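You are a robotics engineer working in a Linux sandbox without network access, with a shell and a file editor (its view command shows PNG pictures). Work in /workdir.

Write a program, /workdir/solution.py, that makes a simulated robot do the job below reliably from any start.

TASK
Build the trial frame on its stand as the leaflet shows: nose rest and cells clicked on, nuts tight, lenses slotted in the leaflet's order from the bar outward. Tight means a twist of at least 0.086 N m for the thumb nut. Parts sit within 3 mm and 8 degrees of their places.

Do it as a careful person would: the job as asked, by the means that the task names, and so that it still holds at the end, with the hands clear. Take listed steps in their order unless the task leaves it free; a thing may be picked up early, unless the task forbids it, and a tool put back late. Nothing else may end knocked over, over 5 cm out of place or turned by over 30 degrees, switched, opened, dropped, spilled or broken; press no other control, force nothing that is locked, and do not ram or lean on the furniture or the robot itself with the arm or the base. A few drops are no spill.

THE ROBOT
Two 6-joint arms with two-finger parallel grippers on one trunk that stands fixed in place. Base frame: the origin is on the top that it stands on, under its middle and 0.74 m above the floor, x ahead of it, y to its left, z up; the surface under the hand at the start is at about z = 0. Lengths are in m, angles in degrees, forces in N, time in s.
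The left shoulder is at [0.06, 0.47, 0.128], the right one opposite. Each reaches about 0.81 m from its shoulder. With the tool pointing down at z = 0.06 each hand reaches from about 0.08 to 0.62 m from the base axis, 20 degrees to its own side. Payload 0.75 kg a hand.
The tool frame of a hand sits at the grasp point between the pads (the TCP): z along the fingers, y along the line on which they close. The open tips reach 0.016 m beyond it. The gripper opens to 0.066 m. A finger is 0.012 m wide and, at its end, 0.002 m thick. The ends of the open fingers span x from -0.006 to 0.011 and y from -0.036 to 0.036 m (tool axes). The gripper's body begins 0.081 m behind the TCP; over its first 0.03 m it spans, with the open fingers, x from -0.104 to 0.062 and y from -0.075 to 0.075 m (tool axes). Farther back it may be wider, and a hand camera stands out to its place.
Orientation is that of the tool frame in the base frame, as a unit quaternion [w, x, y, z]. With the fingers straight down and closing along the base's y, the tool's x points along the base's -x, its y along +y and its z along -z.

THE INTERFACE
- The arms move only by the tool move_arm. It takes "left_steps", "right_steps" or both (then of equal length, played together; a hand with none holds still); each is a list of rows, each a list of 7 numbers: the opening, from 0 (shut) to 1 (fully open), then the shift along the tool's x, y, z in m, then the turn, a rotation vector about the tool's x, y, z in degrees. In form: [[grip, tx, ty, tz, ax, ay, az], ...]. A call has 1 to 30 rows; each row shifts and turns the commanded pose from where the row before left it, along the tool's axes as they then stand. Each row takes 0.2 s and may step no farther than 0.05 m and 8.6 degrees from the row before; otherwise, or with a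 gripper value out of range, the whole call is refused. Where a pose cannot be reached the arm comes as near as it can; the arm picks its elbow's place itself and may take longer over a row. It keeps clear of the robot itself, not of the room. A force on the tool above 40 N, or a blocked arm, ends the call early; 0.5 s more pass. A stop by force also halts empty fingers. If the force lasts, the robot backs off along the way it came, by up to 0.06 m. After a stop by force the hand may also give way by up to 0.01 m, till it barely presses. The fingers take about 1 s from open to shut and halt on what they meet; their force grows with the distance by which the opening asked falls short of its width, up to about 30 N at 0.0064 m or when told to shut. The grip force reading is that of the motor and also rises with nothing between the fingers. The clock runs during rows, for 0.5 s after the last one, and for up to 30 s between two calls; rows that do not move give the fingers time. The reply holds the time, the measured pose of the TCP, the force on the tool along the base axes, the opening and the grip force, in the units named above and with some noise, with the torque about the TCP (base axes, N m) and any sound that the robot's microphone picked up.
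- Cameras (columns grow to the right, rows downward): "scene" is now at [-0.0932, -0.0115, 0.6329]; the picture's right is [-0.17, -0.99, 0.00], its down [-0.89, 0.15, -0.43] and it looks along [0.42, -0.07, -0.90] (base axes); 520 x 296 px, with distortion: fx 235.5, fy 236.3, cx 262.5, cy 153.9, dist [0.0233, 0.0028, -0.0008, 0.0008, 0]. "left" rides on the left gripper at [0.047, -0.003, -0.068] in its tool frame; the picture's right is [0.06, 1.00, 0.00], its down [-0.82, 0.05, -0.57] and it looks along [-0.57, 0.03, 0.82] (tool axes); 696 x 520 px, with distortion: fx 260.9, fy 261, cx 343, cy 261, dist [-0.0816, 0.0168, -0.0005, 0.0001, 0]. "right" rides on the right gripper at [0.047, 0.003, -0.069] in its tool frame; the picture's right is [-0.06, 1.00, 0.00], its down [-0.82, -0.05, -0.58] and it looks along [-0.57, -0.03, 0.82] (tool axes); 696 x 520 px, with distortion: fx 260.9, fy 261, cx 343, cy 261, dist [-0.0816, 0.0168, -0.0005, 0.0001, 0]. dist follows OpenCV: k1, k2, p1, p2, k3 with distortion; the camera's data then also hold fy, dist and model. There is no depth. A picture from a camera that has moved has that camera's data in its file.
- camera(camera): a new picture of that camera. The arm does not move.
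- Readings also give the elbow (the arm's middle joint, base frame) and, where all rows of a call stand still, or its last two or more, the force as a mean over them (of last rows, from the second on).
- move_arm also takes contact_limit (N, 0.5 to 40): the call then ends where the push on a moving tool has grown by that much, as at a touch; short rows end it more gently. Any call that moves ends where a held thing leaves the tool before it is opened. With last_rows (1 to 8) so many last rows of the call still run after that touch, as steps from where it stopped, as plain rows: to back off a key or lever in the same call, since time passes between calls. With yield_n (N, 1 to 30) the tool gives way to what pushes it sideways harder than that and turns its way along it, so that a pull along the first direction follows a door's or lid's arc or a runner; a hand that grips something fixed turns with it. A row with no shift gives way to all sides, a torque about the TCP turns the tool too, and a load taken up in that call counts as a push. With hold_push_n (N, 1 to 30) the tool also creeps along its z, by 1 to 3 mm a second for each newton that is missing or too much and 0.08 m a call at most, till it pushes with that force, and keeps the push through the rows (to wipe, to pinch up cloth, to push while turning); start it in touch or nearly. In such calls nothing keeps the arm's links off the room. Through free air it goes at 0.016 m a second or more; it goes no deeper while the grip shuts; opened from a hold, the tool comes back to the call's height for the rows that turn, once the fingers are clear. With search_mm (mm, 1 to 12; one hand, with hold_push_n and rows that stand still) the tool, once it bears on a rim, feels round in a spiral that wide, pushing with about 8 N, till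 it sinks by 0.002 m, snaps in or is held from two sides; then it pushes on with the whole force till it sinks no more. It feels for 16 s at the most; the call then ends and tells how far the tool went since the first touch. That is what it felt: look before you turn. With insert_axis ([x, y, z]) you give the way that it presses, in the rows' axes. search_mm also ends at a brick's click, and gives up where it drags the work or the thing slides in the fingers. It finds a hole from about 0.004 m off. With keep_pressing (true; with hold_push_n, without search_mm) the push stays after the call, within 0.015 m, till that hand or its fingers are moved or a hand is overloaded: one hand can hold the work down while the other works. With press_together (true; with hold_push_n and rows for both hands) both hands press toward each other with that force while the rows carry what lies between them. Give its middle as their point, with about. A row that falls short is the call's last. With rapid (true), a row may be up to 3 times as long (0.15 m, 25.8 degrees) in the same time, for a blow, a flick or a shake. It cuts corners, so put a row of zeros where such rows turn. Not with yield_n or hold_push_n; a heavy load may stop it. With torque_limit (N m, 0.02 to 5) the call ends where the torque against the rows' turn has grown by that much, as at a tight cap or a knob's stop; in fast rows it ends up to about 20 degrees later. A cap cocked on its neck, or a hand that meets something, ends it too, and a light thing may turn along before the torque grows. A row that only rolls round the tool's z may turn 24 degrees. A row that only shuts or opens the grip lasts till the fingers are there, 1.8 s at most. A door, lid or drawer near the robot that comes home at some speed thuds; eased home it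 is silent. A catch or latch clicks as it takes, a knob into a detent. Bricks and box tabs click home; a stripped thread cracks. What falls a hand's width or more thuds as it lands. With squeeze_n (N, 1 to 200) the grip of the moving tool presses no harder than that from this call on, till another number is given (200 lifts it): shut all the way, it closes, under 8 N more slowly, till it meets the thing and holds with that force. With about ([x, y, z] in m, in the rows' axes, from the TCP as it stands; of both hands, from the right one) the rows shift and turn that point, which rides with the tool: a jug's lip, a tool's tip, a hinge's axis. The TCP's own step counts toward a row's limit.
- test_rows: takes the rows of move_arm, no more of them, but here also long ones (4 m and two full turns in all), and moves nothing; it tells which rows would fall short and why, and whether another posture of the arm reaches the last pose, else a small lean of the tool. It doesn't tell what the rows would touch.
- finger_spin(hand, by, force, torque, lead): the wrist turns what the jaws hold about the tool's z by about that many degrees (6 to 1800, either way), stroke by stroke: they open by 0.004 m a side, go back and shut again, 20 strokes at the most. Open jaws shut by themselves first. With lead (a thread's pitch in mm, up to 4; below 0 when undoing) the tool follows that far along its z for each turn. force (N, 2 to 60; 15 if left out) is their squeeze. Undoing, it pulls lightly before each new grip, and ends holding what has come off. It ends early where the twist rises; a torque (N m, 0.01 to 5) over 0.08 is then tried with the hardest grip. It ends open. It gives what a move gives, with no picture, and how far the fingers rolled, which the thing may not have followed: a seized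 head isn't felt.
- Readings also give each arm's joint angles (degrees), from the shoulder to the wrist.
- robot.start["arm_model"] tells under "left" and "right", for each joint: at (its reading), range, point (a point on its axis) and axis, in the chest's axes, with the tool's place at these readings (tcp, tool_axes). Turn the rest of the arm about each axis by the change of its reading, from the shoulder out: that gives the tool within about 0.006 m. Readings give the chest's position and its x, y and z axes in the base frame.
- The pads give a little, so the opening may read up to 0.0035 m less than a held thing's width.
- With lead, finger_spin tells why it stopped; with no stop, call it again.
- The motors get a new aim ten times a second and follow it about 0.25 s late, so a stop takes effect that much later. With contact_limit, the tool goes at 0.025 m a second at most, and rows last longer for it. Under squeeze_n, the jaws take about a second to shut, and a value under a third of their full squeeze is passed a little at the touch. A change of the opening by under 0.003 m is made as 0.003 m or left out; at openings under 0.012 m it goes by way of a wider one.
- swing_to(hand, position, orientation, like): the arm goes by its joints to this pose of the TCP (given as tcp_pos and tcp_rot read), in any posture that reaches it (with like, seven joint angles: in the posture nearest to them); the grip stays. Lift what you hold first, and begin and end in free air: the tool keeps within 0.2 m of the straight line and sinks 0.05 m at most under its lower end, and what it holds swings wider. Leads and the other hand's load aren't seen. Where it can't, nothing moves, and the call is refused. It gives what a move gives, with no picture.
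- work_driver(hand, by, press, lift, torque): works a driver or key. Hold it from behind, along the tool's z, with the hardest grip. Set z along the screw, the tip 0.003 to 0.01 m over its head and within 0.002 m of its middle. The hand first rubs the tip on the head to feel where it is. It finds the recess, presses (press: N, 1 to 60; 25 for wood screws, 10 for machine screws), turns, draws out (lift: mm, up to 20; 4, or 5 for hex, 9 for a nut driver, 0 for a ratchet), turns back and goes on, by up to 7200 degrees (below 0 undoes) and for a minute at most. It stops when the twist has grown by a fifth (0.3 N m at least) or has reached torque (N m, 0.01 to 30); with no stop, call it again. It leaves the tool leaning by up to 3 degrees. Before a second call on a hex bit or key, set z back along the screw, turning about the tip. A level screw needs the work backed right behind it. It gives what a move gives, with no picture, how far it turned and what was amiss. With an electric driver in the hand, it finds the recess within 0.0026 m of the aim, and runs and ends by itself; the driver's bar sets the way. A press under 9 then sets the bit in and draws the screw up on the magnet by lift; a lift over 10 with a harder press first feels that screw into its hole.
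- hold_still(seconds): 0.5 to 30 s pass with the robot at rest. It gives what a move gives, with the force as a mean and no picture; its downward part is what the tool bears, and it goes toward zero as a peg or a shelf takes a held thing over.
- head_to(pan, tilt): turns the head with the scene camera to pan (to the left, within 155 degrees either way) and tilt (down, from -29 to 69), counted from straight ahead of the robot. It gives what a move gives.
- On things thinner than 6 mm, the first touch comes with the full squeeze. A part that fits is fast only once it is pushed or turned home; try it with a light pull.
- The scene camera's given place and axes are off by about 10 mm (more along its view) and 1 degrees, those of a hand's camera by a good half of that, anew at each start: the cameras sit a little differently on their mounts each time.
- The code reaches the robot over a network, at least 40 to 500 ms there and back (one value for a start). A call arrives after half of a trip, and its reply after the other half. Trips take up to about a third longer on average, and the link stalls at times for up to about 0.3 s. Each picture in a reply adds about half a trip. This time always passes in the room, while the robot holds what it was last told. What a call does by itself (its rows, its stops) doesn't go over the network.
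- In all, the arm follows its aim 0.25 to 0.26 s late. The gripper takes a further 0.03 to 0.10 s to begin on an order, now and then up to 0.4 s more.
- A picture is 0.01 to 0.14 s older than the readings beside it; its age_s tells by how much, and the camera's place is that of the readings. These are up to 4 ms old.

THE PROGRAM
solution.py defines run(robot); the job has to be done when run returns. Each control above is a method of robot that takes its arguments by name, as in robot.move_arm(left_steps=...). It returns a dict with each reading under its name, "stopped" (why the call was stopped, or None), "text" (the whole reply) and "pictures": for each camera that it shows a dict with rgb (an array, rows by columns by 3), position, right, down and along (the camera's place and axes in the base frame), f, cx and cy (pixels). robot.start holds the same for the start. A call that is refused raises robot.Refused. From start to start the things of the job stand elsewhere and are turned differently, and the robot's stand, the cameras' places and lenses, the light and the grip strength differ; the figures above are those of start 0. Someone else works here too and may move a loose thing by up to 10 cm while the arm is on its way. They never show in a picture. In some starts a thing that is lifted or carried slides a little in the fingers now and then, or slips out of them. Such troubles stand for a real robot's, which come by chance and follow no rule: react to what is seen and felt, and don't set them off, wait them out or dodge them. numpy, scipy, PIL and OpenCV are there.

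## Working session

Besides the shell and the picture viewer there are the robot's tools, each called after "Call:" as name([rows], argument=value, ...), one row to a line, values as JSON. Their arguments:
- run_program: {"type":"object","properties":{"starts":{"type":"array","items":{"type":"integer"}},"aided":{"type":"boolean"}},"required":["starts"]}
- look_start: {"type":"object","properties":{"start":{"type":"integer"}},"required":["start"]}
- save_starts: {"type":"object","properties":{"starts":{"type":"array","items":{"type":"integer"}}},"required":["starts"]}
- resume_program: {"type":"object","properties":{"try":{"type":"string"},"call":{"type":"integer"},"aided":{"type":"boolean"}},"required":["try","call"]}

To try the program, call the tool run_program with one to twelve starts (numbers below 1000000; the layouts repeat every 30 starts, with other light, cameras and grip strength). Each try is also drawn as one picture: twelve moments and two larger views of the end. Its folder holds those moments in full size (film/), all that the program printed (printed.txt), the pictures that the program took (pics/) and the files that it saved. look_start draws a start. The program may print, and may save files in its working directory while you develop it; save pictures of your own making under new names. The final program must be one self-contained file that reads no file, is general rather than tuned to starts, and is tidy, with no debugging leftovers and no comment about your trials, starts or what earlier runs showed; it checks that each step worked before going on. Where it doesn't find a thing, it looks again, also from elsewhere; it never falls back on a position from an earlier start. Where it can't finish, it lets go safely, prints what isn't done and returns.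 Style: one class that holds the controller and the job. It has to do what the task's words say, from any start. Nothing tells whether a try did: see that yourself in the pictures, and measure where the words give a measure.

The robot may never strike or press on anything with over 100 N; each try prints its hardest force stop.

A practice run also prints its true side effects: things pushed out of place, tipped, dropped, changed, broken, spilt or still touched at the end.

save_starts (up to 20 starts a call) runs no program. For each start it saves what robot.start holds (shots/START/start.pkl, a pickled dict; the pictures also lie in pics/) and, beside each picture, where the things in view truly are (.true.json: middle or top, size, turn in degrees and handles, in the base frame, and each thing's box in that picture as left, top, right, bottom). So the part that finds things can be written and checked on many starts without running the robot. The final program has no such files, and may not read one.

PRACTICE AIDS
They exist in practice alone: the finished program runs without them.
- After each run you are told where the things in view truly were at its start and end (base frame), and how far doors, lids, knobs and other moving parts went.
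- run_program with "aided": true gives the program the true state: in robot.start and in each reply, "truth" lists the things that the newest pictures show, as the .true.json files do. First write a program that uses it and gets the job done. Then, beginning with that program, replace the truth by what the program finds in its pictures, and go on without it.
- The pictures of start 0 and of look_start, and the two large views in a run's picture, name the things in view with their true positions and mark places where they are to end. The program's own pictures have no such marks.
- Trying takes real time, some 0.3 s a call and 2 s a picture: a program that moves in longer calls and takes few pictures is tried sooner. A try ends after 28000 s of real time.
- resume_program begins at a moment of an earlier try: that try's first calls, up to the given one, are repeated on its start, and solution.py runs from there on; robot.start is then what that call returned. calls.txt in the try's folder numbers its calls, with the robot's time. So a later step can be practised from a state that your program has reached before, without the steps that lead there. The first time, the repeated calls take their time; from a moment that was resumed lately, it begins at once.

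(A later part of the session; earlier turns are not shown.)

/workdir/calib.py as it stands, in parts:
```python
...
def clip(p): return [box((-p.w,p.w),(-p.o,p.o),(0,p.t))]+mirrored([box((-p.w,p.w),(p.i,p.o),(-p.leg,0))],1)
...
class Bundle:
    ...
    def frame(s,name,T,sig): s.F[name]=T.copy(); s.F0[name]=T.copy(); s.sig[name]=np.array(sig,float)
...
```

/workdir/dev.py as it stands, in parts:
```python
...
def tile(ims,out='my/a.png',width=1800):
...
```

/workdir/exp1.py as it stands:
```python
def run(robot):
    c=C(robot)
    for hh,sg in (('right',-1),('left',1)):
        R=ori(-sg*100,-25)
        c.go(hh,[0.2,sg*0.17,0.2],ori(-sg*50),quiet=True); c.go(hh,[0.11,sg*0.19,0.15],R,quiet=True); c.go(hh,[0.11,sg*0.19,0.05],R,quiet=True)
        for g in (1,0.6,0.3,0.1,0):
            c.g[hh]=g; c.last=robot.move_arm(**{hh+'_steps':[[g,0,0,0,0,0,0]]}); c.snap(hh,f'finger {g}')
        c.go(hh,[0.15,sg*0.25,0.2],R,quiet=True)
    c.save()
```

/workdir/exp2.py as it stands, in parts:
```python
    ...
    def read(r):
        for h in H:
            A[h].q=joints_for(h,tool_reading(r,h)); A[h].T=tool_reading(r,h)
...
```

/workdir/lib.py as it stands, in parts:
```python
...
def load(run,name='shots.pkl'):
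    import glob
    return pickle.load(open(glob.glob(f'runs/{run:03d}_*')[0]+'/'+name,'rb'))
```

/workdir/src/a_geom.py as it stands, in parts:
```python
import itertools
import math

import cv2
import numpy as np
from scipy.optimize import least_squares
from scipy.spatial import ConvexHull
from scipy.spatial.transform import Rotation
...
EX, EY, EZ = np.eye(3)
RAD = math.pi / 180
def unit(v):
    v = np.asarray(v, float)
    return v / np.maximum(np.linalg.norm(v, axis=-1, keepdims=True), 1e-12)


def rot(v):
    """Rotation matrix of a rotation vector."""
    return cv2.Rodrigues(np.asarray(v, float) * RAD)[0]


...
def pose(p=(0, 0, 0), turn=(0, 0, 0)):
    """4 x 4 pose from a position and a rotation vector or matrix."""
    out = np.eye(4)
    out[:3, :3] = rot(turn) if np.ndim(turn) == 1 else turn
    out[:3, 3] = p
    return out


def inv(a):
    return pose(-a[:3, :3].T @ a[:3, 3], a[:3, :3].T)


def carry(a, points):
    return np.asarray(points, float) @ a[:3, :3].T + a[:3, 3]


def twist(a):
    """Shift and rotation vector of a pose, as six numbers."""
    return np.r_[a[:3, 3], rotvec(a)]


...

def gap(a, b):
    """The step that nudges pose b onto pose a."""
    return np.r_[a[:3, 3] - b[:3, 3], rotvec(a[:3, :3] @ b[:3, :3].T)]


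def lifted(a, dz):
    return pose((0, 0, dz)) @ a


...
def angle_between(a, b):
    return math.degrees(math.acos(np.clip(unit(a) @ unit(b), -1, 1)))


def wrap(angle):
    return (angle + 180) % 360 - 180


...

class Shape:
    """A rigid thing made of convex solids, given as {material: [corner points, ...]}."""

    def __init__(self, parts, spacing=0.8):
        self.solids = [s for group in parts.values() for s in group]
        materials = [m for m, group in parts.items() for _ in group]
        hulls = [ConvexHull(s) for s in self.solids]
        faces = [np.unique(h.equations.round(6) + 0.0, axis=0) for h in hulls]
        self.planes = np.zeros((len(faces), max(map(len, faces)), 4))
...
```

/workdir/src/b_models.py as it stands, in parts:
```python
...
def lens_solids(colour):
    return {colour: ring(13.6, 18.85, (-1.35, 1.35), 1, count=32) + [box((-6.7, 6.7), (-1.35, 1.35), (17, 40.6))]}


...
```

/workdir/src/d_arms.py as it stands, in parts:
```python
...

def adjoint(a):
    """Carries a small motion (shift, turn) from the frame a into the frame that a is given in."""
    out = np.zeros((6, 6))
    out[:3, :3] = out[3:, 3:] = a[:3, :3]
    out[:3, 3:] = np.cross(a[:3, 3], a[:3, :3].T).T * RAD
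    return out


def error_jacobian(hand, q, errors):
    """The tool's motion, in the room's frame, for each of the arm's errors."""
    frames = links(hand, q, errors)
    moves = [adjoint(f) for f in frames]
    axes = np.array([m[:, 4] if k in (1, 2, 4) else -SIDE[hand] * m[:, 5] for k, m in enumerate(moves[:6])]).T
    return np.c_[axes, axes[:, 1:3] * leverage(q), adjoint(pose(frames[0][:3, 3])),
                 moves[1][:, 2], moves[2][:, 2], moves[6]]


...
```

```bash
cd /workdir && mkdir -p old && cp -r src old/ && mv calib.py ctl.py exp1.py exp2.py t[0-9]*.py old/ && cp dev.py lib.py old/ && python - <<'E'
s=open('src/a_geom.py').read()
head=s[:s.index('class Shape:')]
head=head.replace("import itertools\nimport math\n","import heapq\nimport itertools\nimport math\nfrom types import SimpleNamespace\n").replace("from scipy.optimize import least_squares\n","")
tail='''def make_shape(parts):
    """A rigid thing made of convex solids, given as {material: [corner points, ...]}."""
    solids = [s for group in parts.values() for s in group]
    hulls = [ConvexHull(s) for s in solids]
    faces = [np.unique(h.equations.round(6) + 0.0, axis=0) for h in hulls]
    planes = np.zeros((len(faces), max(map(len, faces)), 4))
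    planes[:, :, 3] = -1e6
    for k, f in enumerate(faces):
        planes[k, :len(f)] = f
    corners = np.vstack(solids)
    middle = (corners.min(0) + corners.max(0)) / 2
    shape = SimpleNamespace(
        solids=solids, planes=planes, middle=middle, radius=np.linalg.norm(corners - middle, axis=1).max(),
        low=np.array([s.min(0) for s in solids]), high=np.array([s.max(0) for s in solids]),
        hull=corners[ConvexHull(corners).vertices],
        centre=np.average([s.mean(0) for s in solids], 0, [h.volume for h in hulls]))
    sample_edges(shape, hulls, [m for m, group in parts.items() for _ in group])
    shape.cloud = shape.point[np.unique((shape.point / 1.5).round(), axis=0, return_index=True)[1]]
    return shape


def sample_edges(shape, hulls, materials, spacing=0.8):
    """Give a shape points along its open edges, each with its tangent and its two faces' normals."""
    rows = []
    for hull, material in zip(hulls, materials):
        for f, (corners, others) in enumerate(zip(hull.simplices, hull.neighbors)):
            for k, g in enumerate(others):
                n1, n2 = hull.equations[f, :3], hull.equations[g, :3]
                if g < f or n1 @ n2 > 0.9999:
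                    continue
                a, b = hull.points[np.delete(corners, k)]
                length = np.linalg.norm(b - a)
                count = max(1, round(length / spacing))
                same = np.r_[(b - a) / length, n1, n2, length / count, MATERIALS.index(material)]
                rows.append(np.c_[a + np.outer(np.arange(count) + 0.5, b - a) / count, np.tile(same, (count, 1))])
    point, tangent, n1, n2, rest = np.hsplit(np.vstack(rows), (3, 6, 9, 12))
    cosine = np.sum(n1 * n2, 1, keepdims=True)
    # Directions that lead away from the edge along each of its two faces.
    t1, t2 = unit(n1 * cosine - n2), unit(n2 * cosine - n1)
    open1 = depth_in(shape, point + 0.03 * n1 + 0.15 * t1) <= 0
    open2 = depth_in(shape, point + 0.03 * n2 + 0.15 * t2) <= 0
    crease = (depth_in(shape, point + 0.1 * (n1 + n2)) > 0) & (open1 ^ open2)
    keep = (open1 & open2) | crease
    n1 = np.where((crease & open2)[:, None], n2, n1)
    n2 = np.where(crease[:, None], n1, n2)
    shape.point, shape.tangent, shape.n1, shape.n2 = point[keep], tangent[keep], n1[keep], n2[keep]
    shape.inward, shape.smooth = unit(t1 + t2)[keep], (~crease & (cosine[:, 0] > 0.9))[keep]
    shape.length, shape.material = rest[keep, 0], rest[keep, 1].astype(int)
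    shape.rank = np.arange(keep.sum()) * 0.6180339887 % 1


def depth_in(shape, points, reach=0.0):
    """How far each point is inside a shape (negative outside, down to -reach)."""
    out = np.full(len(points), -reach - 1e-6)
    near = np.flatnonzero(np.all((points > shape.low.min(0) - reach) & (points < shape.high.max(0) + reach), 1))
    p = points[near, None]
    i, k = np.nonzero(np.all((p > shape.low - reach) & (p < shape.high + reach), 2))
    planes = shape.planes[k]
    inside = -(np.einsum('nfk,nk->nf', planes[:, :, :3], points[near[i]]) + planes[:, :, 3]).max(1)
    np.maximum.at(out, near[i], inside)
    return out


def hidden_by(shape, eye, points):
    """Which of the points a shape hides from the eye."""
    hidden = np.zeros(len(points), bool)
    far = np.linalg.norm(points - eye, axis=1)
    ray = (points - eye) / far[:, None]
    centre = (shape.low + shape.high) / 2 - eye
    radius = np.linalg.norm(shape.high - shape.low, axis=1) / 2
    along = ray @ centre.T
    i, k = np.nonzero((np.sum(centre ** 2, 1) - along ** 2 < radius ** 2) & (along - radius < far[:, None]))
    slope = np.einsum('nfk,nk->nf', shape.planes[k, :, :3], ray[i])
    slope[np.abs(slope) < 1e-9] = 1e-9
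    cross = -(shape.planes @ np.r_[eye, 1] + 0.05)[k] / slope
    enter = np.where(slope < 0, cross, 0).max(1)
    leave = np.where(slope > 0, cross, np.inf).min(1)
    hidden[i[(enter < leave) & (enter < far[i] - 0.3)]] = True
    return hidden


def resting_poses(shape):
    """The poses in which a shape lies still on a level top, with its centre of mass over the origin."""
    hull, found = ConvexHull(shape.hull), []
    for plane in np.unique(hull.equations.round(4) + 0.0, axis=0):
        down = unit(plane[:3])
        axis = np.cross(down, -EZ)
        turn = rot((unit(axis) if axis.any() else EX) * angle_between(down, -EZ))
        points = (shape.hull - shape.centre) @ turn.T
        height = -points[:, 2].min()
        foot = points[points[:, 2] < 0.02 - height, :2]
        margin = -ConvexHull(foot, qhull_options='QJ').equations[:, 2].max()
        if margin > 0.02 * height:
            found.append((margin / height, pose((0, 0, height), turn) @ pose(-shape.centre)))
    return sorted(found, key=lambda f: -f[0])


MATERIALS = ['steel', 'teal', 'wood', 'dark', 'orange', 'brass', 'pale',
             'red', 'blue', 'yellow', 'green', 'white', 'black']


'''
open('src/a_geom.py','w').write(head+tail)
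E
cat > t1.py <<'E'
import glob,time
for f in ('a_geom','b_models'): exec(open(f'src/{f}.py').read())
np.set_printoptions(precision=2,suppress=True,linewidth=170)
for n,f in dict(cell=cell_solids,nose=nose_rest_solids,arm=side_arm_solids,nut=nut_solids,bar=bar_solids,lens=lambda:lens_solids('red'),stand=stand_solids,pb=parts_board_solids).items():
    t=time.time(); S=make_shape(f()); print(n,len(S.point),len(S.cloud),S.centre,round(time.time()-t,2))
    if n in('stand','pb'): continue
    seen=[]
    for m,T in resting_poses(S):
        up=T[2,:3]; key=(round(m,2),round(angle_between(up,EZ)))
        if key in seen and n in('nut','lens'): continue
        seen.append(key); print('   margin %.2f tilt %.0f up %s  h %.1f mid z %.1f'%(m,angle_between(up,EZ),up,carry(T,S.centre)[2],carry(T,S.middle)[2]))
E
python t1.py
```

```text
cell 2574 1246 [ -0.   -11.68 -31.56] 0.09
   margin 0.73 tilt 122 up [ 0.    0.85 -0.53]  h 15.9 mid z 13.9
   margin 0.28 tilt 74 up [ 0.   -0.96  0.28]  h 13.4 mid z 14.4
   margin 0.13 tilt 114 up [-0.91  0.05 -0.4 ]  h 21.3 mid z 19.7
   margin 0.13 tilt 114 up [ 0.91  0.05 -0.4 ]  h 21.3 mid z 19.7
   margin 0.11 tilt 48 up [-0.75  0.    0.67]  h 26.0 mid z 28.7
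   margin 0.11 tilt 48 up [0.75 0.   0.67]  h 26.0 mid z 28.7
   margin 0.08 tilt 7 up [-0.12  0.    0.99]  h 27.2 mid z 31.3
   margin 0.08 tilt 7 up [0.12 0.   0.99]  h 27.2 mid z 31.3
   margin 0.05 tilt 3 up [0.   0.04 1.  ]  h 27.3 mid z 31.4
nose 1078 512 [  0.     4.56 -10.83] 0.01
   margin 0.55 tilt 111 up [ 0.   -0.94 -0.35]  h 8.7 mid z 9.0
   margin 0.48 tilt 64 up [0.   0.9  0.44]  h 11.6 mid z 11.0
   margin 0.24 tilt 96 up [-0.99  0.   -0.11]  h 7.6 mid z 8.0
   margin 0.24 tilt 96 up [ 0.99  0.   -0.11]  h 7.6 mid z 8.0
   margin 0.03 tilt 180 up [ 0.  0. -1.]  h 22.6 mid z 26.2
arm 956 517 [-0.   69.46  1.56] 0.02
   margin 0.41 tilt 179 up [ 0.    0.01 -1.  ]  h 8.4 mid z 19.0
   margin 0.28 tilt 90 up [-1.   -0.02 -0.  ]  h 5.0 mid z 5.1
   margin 0.28 tilt 90 up [ 1.   -0.02 -0.  ]  h 5.0 mid z 5.1
   margin 0.09 tilt 12 up [0.   0.21 0.98]  h 17.1 mid z 5.6
   margin 0.03 tilt 156 up [ 0.41  0.   -0.91]  h 9.1 mid z 18.8
   margin 0.03 tilt 156 up [-0.41  0.   -0.91]  h 9.1 mid z 18.8
nut 288 128 [-0.    0.    6.72] 0.04
   margin 1.47 tilt 180 up [ 0.  0. -1.]  h 5.3 mid z 6.0
   margin 0.81 tilt 0 up [0. 0. 1.]  h 6.7 mid z 6.0
   margin 0.13 tilt 90 up [-0.79  0.61 -0.  ]  h 7.7 mid z 7.7
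   margin 0.10 tilt 53 up [-0.1   0.79  0.61]  h 8.4 mid z 8.0
bar 1800 716 [ 0.   -0.   -5.71] 0.01
   margin 1.17 tilt 90 up [ 0. -1.  0.]  h 4.9 mid z 4.9
   margin 1.17 tilt 90 up [0. 1. 0.]  h 4.9 mid z 4.9
   margin 0.80 tilt 0 up [0. 0. 1.]  h 6.1 mid z 11.4
   margin 0.06 tilt 90 up [1. 0. 0.]  h 77.8 mid z 77.8
   margin 0.06 tilt 90 up [-1.  0.  0.]  h 77.8 mid z 77.8
   margin 0.04 tilt 180 up [ 0.  0. -1.]  h 16.7 mid z 11.4
lens 634 392 [-0.   -0.   10.74] 0.02
   margin 11.48 tilt 90 up [0. 1. 0.]  h 1.4 mid z 1.4
   margin 0.09 tilt 108 up [ 0.95  0.   -0.31]  h 15.5 mid z 15.5
   margin 0.05 tilt 180 up [ 0.  0. -1.]  h 29.9 mid z 29.7
   margin 0.03 tilt 6 up [0.1 0.  1. ]  h 29.4 mid z 29.6
stand 4662 2432 [-0.   -0.67 11.66] 0.03
pb 6608 3384 [0.18 0.06 7.08] 0.04
```

```bash
cd /workdir && python - <<'E'
s=open('src/a_geom.py').read()
a=s.index('def resting_poses'); b=s.index('MATERIALS = [')
s=s[:a]+'''def resting_pose(shape, up):
    """The pose of a shape that lies on the level z = 0 with one of its directions up, over the origin."""
    axis = np.cross(up, EZ)
    turn = rot((unit(axis) if axis.any() else EX) * angle_between(up, EZ))
    lowest = ((shape.hull - shape.middle) @ turn.T)[:, 2].min()
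    return pose((0, 0, -lowest), turn) @ pose(-shape.middle)


'''+s[b:]
s=s.replace("""        hull=corners[ConvexHull(corners).vertices],
        centre=np.average([s.mean(0) for s in solids], 0, [h.volume for h in hulls]))""","""        hull=corners[ConvexHull(corners).vertices])""")
s=s.replace('''def gap(a, b):''','''def stepped(a, step):
    """A pose shifted and turned along its own axes."""
    return a @ pose(step[:3], step[3:])


def gap(a, b):''')
s=s.replace('''def lifted(a, dz):''','''def adjoint(a):
    """Carries a small motion (shift, turn) from the frame a into the frame that a is given in."""
    out = np.zeros((6, 6))
    out[:3, :3] = out[3:, 3:] = a[:3, :3]
    x, y, z = a[:3, 3] * RAD
    out[:3, 3:] = np.array([[0, -z, y], [z, 0, -x], [-y, x, 0]]) @ a[:3, :3]
    return out


def scatter(frame, spread):
    """Covariance of small motions that have these spreads along and about the axes of a frame."""
    moves = adjoint(frame) * spread
    return moves @ moves.T


def lifted(a, dz):''')
open('src/a_geom.py','w').write(s)
s=open('src/d_arms.py').read()
a=s.index('def adjoint'); b=s.index('def error_jacobian')
open('src/d_arms.py','w').write(s[:a]+s[b:])
E
cat > src/c_vision.py <<'E'


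# ---------------------------------------------------------------------------
# Pictures, and the fitting of shapes to the edges seen in them.
# ---------------------------------------------------------------------------

# Direction of each paint in the plane of log colour ratios, the leeway of that
# direction, and the least and most strength of the colour.
PAINTS = {'teal': (161, 14, 0.22, 9), 'wood': (9, 14, 0.16, 0.85), 'orange': (-7, 12, 0.6, 9),
          'brass': (16, 7, 0.72, 9), 'red': (-25, 16, 0.35, 9), 'blue': (186, 13, 0.3, 9),
          'yellow': (16, 9, 0.72, 9), 'green': (110, 38, 0.17, 9)}


def ramp(x, low, high):
    return np.clip((x - low) / (high - low), 0, 1)


def colour_ratios(image):
    r, g, b = np.moveaxis(np.log(image + 8), -1, 0)
    return r - b, g - (r + b) / 2


def grey_level(rgb):
    """The colour that the grey bench top has in a picture."""
    pixels = cv2.resize(np.float32(rgb), None, fx=0.25, fy=0.25, interpolation=cv2.INTER_AREA).reshape(-1, 3)
    warm, green = colour_ratios(pixels)
    lit, middle = pixels.mean(1) > 60, (0.0, 0.04)
    for reach in (0.25, 0.15, 0.08):
        near = lit & (np.hypot(warm - middle[0], green - middle[1]) < reach)
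        if near.sum() < 50:
            return np.full(3, 140.0)
        middle = np.median(warm[near]), np.median(green[near])
    return np.median(pixels[near], 0)


def make_view(picture, white):
    """A picture of a hand camera, with the maps that the fitting needs."""
    image = cv2.GaussianBlur(np.float32(picture['rgb']), (0, 0), 0.6) * np.float32(130 / white)
    grey = image.mean(2, keepdims=True)
    vivid = grey + 1.6 * (image - grey)
    warm, green = colour_ratios(image)
    return SimpleNamespace(
        focal=np.array([picture['f'], picture.get('fy', picture['f'])]),
        centre=np.array([picture['cx'], picture['cy']]), dist=np.array(picture.get('dist', np.zeros(5)), float),
        size=np.array(image.shape[1::-1]), grey=grey[..., 0], paints={}, pose=np.eye(4),
        slope_x=cv2.Scharr(vivid, -1, 1, 0, scale=1 / 32), slope_y=cv2.Scharr(vivid, -1, 0, 1, scale=1 / 32),
        hue=np.degrees(np.arctan2(green, warm)), strength=np.hypot(warm, green),
        clear=np.ones(image.shape[:2], np.float32))


def paint(view, name):
    """For each pixel, how well it agrees with a material (0 to 1)."""
    if name not in view.paints:
        if name in PAINTS:
            hue, leeway, least, most = PAINTS[name]
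            out = (ramp(np.abs(wrap(view.hue - hue)), 1.5 * leeway, 0.7 * leeway)
                   * ramp(view.strength, 0.6 * least, 1.2 * least) * ramp(view.strength, 1.2 * most, 0.9 * most))
        elif name in ('dark', 'black'):
            out = ramp(view.grey, 105, 65) * ramp(view.strength, 0.6, 0.35)
        elif name in ('pale', 'white'):
            out = ramp(view.grey, 50, 90) * ramp(view.strength, 0.42, 0.25)
        else:
            out = ramp(view.strength, 0.7, 0.3)
        view.paints[name] = out.astype(np.float32)
    return view.paints[name]


def project(view, points):
    """Pixels of points that are given in the camera's frame."""
    z = np.maximum(points[..., 2], 5.0)
    x, y = np.clip(points[..., 0] / z, -3, 3), np.clip(points[..., 1] / z, -3, 3)
    k1, k2, p1, p2, k3 = view.dist
    r2 = x * x + y * y
    gain = 1 + r2 * (k1 + r2 * (k2 + r2 * k3))
    return np.stack([x * gain + 2 * p1 * x * y + p2 * (r2 + 2 * x * x),
                     y * gain + 2 * p2 * x * y + p1 * (r2 + 2 * y * y)], -1) * view.focal + view.centre


def pixels_of(view, points):
    """Pixels of points that are given in the room's frame."""
    return project(view, carry(inv(view.pose), points))


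def sample(image, pixels):
    """Values of a map at pixels; they are zero beyond its border."""
    if pixels.size == 0:
        return np.zeros(pixels.shape[:-1] + image.shape[2:], np.float32)
    flat = np.ascontiguousarray(pixels, np.float32).reshape(-1, pixels.shape[-2], 2)
    return cv2.remap(image, flat, None, cv2.INTER_LINEAR).reshape(pixels.shape[:-1] + image.shape[2:])


def mask_out(view, solids):
    """Mark as not clear the picture's border and what convex solids (in the camera's frame) cover."""
    mask = np.ones(view.grey.shape, np.uint8)
    mask[1:-1, 1:-1] = 0
    for corners in solids:
        points = np.vstack([t * corners[:, None] + (1 - t) * corners for t in (0.25, 0.5)]).reshape(-1, 3)
        points = points[points[:, 2] > 5]
        if len(points) > 2:
            cv2.fillConvexPoly(mask, cv2.convexHull(project(view, points).round().astype(np.int32)), 1)
    view.clear = np.float32(1 - cv2.dilate(mask, np.ones((5, 5))))


def outline(view, shape, place, others=(), step=3.0):
    """The edge points of a shape that a view should show; all places are in the camera's frame."""
    eye = inv(place)[:3, 3]
    sight = eye - shape.point
    front1, front2 = np.sum(shape.n1 * sight, 1) > 0, np.sum(shape.n2 * sight, 1) > 0
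    rim = front1 ^ front2
    k = np.flatnonzero(rim | (front1 & front2 & ~shape.smooth))
    seen = carry(place, shape.point[k])
    pixel = project(view, seen)
    along = (project(view, seen + 0.1 * shape.tangent[k] @ place[:3, :3].T) - pixel) * 10
    keep = ((shape.rank[k] < np.linalg.norm(along, axis=1) * shape.length[k] / step)
            & (sample(view.clear, pixel) > 0.5) & (seen[:, 2] > 15))
    for other, where in [(shape, place), *others]:
        back = inv(where)
        keep[keep] = ~hidden_by(other, back[:3, 3], carry(back, seen[keep]))
    k, seen, pixel = k[keep], seen[keep], pixel[keep]
    normal = unit(along[keep])[:, ::-1] * (1, -1)
    inward = project(view, seen + 0.1 * shape.inward[k] @ place[:3, :3].T) - pixel
    normal *= np.where(np.sum(normal * inward, 1) > 0, -1, 1)[:, None]
    # How the points move across their edges when the shape moves along and about its own axes.
    slope = np.stack([np.sum((project(view, seen + 0.05 * axis) - pixel) * normal, 1) * 20
                      for axis in place[:3, :3].T], 1)
    return SimpleNamespace(pixel=pixel, normal=normal, rim=rim[k], material=shape.material[k],
                           jacobian=np.c_[slope, np.cross(shape.point[k], slope) * RAD])


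def find_edges(view, line, reach, count=5):
    """Look across each point of an outline for the strongest steps; gives their offsets and weights."""
    step = 0.5 if reach < 12 else 1.0
    s = np.arange(-reach - step, reach + 1.5 * step, step)
    n = np.float32(line.normal[:, None])
    at = line.pixel[:, None] + s[None, :, None] * n
    gx, gy = sample(view.slope_x, at), sample(view.slope_y, at)
    across = np.sum((gx * n[..., :1] + gy * n[..., 1:]) ** 2, 2)
    askew = np.sum(gx ** 2 + gy ** 2, 2) - across
    size = np.sqrt(across)
    left, mid, right, at = size[:, :-2], size[:, 1:-1], size[:, 2:], at[:, 1:-1]
    contrast = np.sqrt(np.maximum(across - 2 * askew, 0))[:, 1:-1] / (sample(view.grey, at) + 50)
    weight = contrast ** 2 / (contrast ** 2 + 0.045 ** 2) * ((mid >= left) & (mid > right))
    weight *= sample(view.clear, at) > 0.5
    for m in np.unique(line.material):
        rows = line.material == m
        inner = sample(paint(view, MATERIALS[m]), at[rows] - 1.6 * n[rows])
        outer = sample(paint(view, MATERIALS[m]), at[rows] + 1.6 * n[rows])
        weight[rows] *= 0.08 + 0.92 * np.where(line.rim[rows, None], inner, np.sqrt(inner * outer))
    offset = s[1:-1] + step * np.clip((left - right) / (2 * (left + right - 2 * mid) - 1e-6), -0.5, 0.5)
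    best = np.argsort(-weight, 1)[:, :count]
    return np.take_along_axis(offset, best, 1), np.take_along_axis(weight, best, 1)


def borne_out(offset, weight, shift, blur):
    """For each edge point, how well an edge in the picture bears it out (0 to 1)."""
    return (weight * np.exp(-0.5 * ((offset - shift[..., None]) / blur) ** 2)).max(-1)


def settle(offset, weight, jacobian, x, mean, stiffness, blurs):
    """Move x till the edge points lie on the edges found; gives x and the edges' information."""
    for blur in blurs:
        miss = offset - (jacobian @ x)[:, None]
        share = weight * np.exp(-0.5 * (miss / blur) ** 2)
        share /= (share.sum(1, keepdims=True) + 0.15) * max(1.2, blur) ** 2
        information = jacobian.T @ (jacobian * share.sum(1)[:, None])
        force = jacobian.T @ np.sum(share * miss, 1) - stiffness @ (x - mean)
        x = x + np.linalg.solve(information + stiffness, force)
    return x, information


def align(sights, shape, prior, cov, leeway=12):
    """Fit a shape to the edges in one or more views, near a pose in the room with a covariance.

    Each sight is a view with the other shapes that may hide it there. The leeway bounds the search,
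    in pixels. Gives the pose, the information on it and the share of the edges that were seen.
    """
    stiffness, place, reach = np.linalg.inv(cov), prior, None
    for turn in range(7):
        lines = [outline(view, shape, inv(view.pose) @ place, others) for view, others in sights]
        jacobian = np.vstack([line.jacobian for line in lines])
        if len(jacobian) < 12:
            return SimpleNamespace(place=prior, support=0.0, count=0)
        if reach is None:
            doubt = np.linalg.inv(stiffness + jacobian.T @ jacobian * 2 / (len(jacobian) * leeway ** 2))
            reach = np.clip(3 * np.sqrt(np.sum(jacobian @ doubt * jacobian, 1).mean()), 4, 45)
        found = [find_edges(view, line, reach) for (view, _), line in zip(sights, lines) if len(line.pixel)]
        offset, weight = (np.vstack(column) for column in zip(*found))
        mean, blurs = twist(inv(place) @ prior), np.geomspace(max(1.3, reach / 6), max(0.9, reach / 16), 6)
        starts = np.zeros((1, 6))
        if turn == 0 and reach > 5:
            starts = np.random.default_rng(0).normal(size=(int(40 * reach), 6)) @ np.linalg.cholesky(doubt).T
            starts[0] = 0
            few = slice(None, None, 1 + len(jacobian) // 120)
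            scores = borne_out(offset[few], weight[few], starts @ jacobian[few].T, blurs[0]).sum(1)
            starts = starts[np.argsort(-scores)[:6]]
        fits = [settle(offset, weight, jacobian, x, mean, stiffness, blurs) for x in starts]
        scores = [borne_out(offset, weight, jacobian @ x, blurs[-1]).sum()
                  - 0.5 * (x - mean) @ stiffness @ (x - mean) for x, _ in fits]
        x, information = fits[int(np.argmax(scores))]
        place = stepped(place, x)
        if reach <= 4 and np.abs(jacobian @ x).mean() < 0.5:
            break
        reach = max(4, reach / 3)
    seen = borne_out(offset, weight, jacobian @ x, 1.0)
    rim = np.concatenate([line.rim for line in lines])
    return SimpleNamespace(place=place, information=information, count=len(seen), seen=seen, lines=lines,
                           support=float(np.average(seen, weights=np.where(rim, 1, 0.4))))
E
python - <<'E'
import sys; sys.path.insert(0,'/workdir/old')
import pickle,glob
S=pickle.load(open(glob.glob('/workdir/runs/009*')[0]+'/shots.pkl','rb')); print(len(S),S[3].keys()); print(S[3]['read'].keys() if 'read' in S[3] else '')
print([s.get('tag') for s in S])
st=pickle.load(open('/workdir/shots/0/start.pkl','rb')); print(st.keys()); print(st['pictures']['left'].keys())
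E
cat old/ctl.py | sed -n 1,80p
```

```text
56 dict_keys(['position', 'right', 'down', 'along', 'f', 'cx', 'cy', 'fy', 'dist', 'model', 'age_s', 'rgb', 'tag', 'cam', 'read', 'truth', 'cmd'])
dict_keys(['stopped', 'time', 'left_tcp_pos', 'left_tcp_rot', 'left_ft_force', 'left_torque', 'left_opening', 'left_grip_force', 'left_joint angles', 'left_elbow', 'right_tcp_pos', 'right_tcp_rot', 'right_ft_force', 'right_torque', 'right_opening', 'right_grip_force', 'right_joint angles', 'right_elbow', "right joints allow a turn about the tool's z of", 'chest position', 'chest axes', 'head pan, tilt', 'truth'])
['over', 'bar -85 55', 'bar -35 55', 'bar 5 55', 'bar 55 55', 'bar 105 55', 'bar 155 55', 'bar 149 55', 'bar 89 55', 'bar -1 55', 'bar -81 55', 'bar -81 80', 'bar -1 80', 'bar -8 55', 'bar 62 55', 'bar 152 55', 'lens 191 55', 'lens 141 55', 'lens 91 55', 'lens 41 55', 'lens 1 55', 'lens -49 55', 'lens -99 55', 'lens 1 25', 'lens 51 25', 'lens 101 25', 'over', 'post 209 55', 'post 159 55', 'post 109 55', 'post 59 55', 'post 9 55', 'post -41 55', 'post -91 55', 'post -83 55', 'post -8 55', 'post 67 55', 'post 142 55', 'post 217 55', 'finger 1', 'finger 0.7', 'finger 0.4', 'finger 0.15', 'finger 0', 'finger 1', 'finger 1', 'finger 0.7', 'finger 0.4', 'finger 0.15', 'finger 0', 'finger 1', 'grip -90', 'grip -45', 'grip 0', 'grip 45', 'grip 90']
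dict_keys(['stopped', 'text', 'time', 'left_tcp_pos', 'left_tcp_rot', 'left_ft_force', 'left_torque', 'left_opening', 'left_grip_force', 'left_joint angles', 'left_elbow', 'right_tcp_pos', 'right_tcp_rot', 'right_ft_force', 'right_torque', 'right_opening', 'right_grip_force', 'right_joint angles', 'right_elbow', 'chest position', 'chest axes', 'head pan, tilt', 'pictures', 'arm_model'])
dict_keys(['position', 'right', 'down', 'along', 'f', 'cx', 'cy', 'fy', 'dist', 'model', 'age_s', 'rgb'])
import numpy as np, cv2, pickle, time
from scipy.spatial.transform import Rotation as Rot
np.set_printoptions(precision=4,suppress=True,linewidth=150)
def q2R(q): return Rot.from_quat([q[1],q[2],q[3],q[0]]).as_matrix()
def R2q(R):
    x,y,z,w=Rot.from_matrix(R).as_quat(); return [w,x,y,z]
def rv(v): return Rot.from_rotvec(np.array(v,float),degrees=True).as_matrix()
def vr(R): return Rot.from_matrix(R).as_rotvec(degrees=True)
DOWN=np.diag([-1.,1,-1])
def ori(yaw=0,pitch=0,roll=0):
    "pitch>0: fingers lean forward (along yaw)"
    return rv([0,0,yaw])@rv([0,-pitch,0])@DOWN@rv([0,0,roll])
L1=0.3059;L2=0.3;L3=0.1997;OFF=11.31
def ik(h,p,R):
    sg=1 if h=='left' else -1
    w=np.array(p)-L3*R[:,2]-np.array([0.06,0.47*sg,0.128])
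    hd=np.degrees(np.arctan2(w[1],w[0])); r=np.hypot(w[0],w[1]); D=np.linalg.norm(w)
    c=(D*D-L1*L1-L2*L2)/(2*L1*L2)
    if abs(c)>1: return None
    e=np.arccos(c); a=np.arctan2(r,w[2])-np.arctan2(L2*np.sin(e),L1+L2*np.cos(e))
    q2=np.degrees(a)-OFF; q4=np.degrees(e)+OFF
    F=rv([0,0,hd])@rv([0,q2+q4,0])
    a5,q6,a7=Rot.from_matrix(F.T@R).as_euler('ZYZ',degrees=True)
    return np.array([-sg*hd,q2,q4,-sg*a5,q6,-sg*a7])
def reach(h,p,R,m=3):
    q=ik(h,p,R)
    return q is not None and -104+m<q[1]<70-m and 20<q[2]<178-m and abs(q[3])<175-m and q[4]<126-m and abs(q[5])<175-m
class C:
    def __init__(s,robot):
        s.r=robot; s.last=robot.start; s.g={'left':1.,'right':1.}; s.n=0; s.shots=[]
        s.cmd={h:s.pose(h) for h in('left','right')}
    def pose(s,h): return np.array(s.last[h+'_tcp_pos']),q2R(s.last[h+'_tcp_rot'])
    def rows(s,p0,R0,p,R,g,step=0.03,ang=7):
        d=p-p0; w=vr(R0.T@R)
        n=max(1,int(np.ceil(max(np.linalg.norm(d)/step,np.linalg.norm(w)/ang))))
        out=[];Rc=R0
        for i in range(n):
            out.append([g,*(Rc.T@d/n),*(w/n)]); Rc=Rc@rv(w/n)
        return [[float(x) for x in r] for r in out]
    def go(s,h,p,R,step=0.03,quiet=False,**kw):
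        p=np.array(p,float)
        if not reach(h,p,R): print('unreachable',h,p,ik(h,p,R)); return False
        p0,R0=s.cmd[h]
        rows=s.rows(p0,R0,p,R,s.g[h],step)
        for i in range(0,len(rows),30):
            s.last=s.r.move_arm(**{h+'_steps':rows[i:i+30]},**kw)
            if s.last['stopped']: break
        s.cmd[h]=(p,R)
        q,Q=s.pose(h)
        if not quiet or s.last['stopped']: print(h,'go',p,'err',((q-p)*1000).round(1),vr(Q@R.T).round(1),s.last['stopped'],'t',s.last['time'])
        if s.last['stopped']: s.cmd[h]=(q,Q)
        return True
    def snap(s,cam,tag=''):
        r=s.r.camera(camera=cam)
        p=dict(r['pictures'][cam]); p['tag']=tag; p['cam']=cam
        p['read']={k:v for k,v in s.last.items() if k not in('pictures','text','arm_model')}
        p['truth']=r.get('truth'); p['cmd']=dict(s.cmd)
        s.shots.append(p); return p
    def look(s,h,target,dist,yaw,elev,**kw):
        "camera looks at target from dist, view direction azimuth yaw, elev degrees below horizontal"
        R=ori(yaw,90-elev-34.8)
        along=R@np.array([-0.57,0,0.82]); cam=np.array(target)-dist*along
        return s.go(h,cam-R@np.array([0.047,0,-0.068]),R,**kw)
    def save(s,name='shots.pkl'): pickle.dump(s.shots,open(name,'wb'))
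    def orbit(s,h,target,dist,elev,rels,tag,zmin=0.095):
        sg=1 if h=='left' else -1
        hd=np.degrees(np.arctan2(target[1]-0.47*sg,target[0]-0.06))
        for rel in rels:
            R=ori(hd+rel,90-elev-34.8); along=R@np.array([-0.57,0,0.82])
            p=np.array(target)-dist*along-R@np.array([0.047,0,-0.068])
            p[2]=max(p[2],zmin)
            if s.go(h,p,R,quiet=True): s.snap(h,f'{tag} {hd+rel:.0f} {elev}')
```

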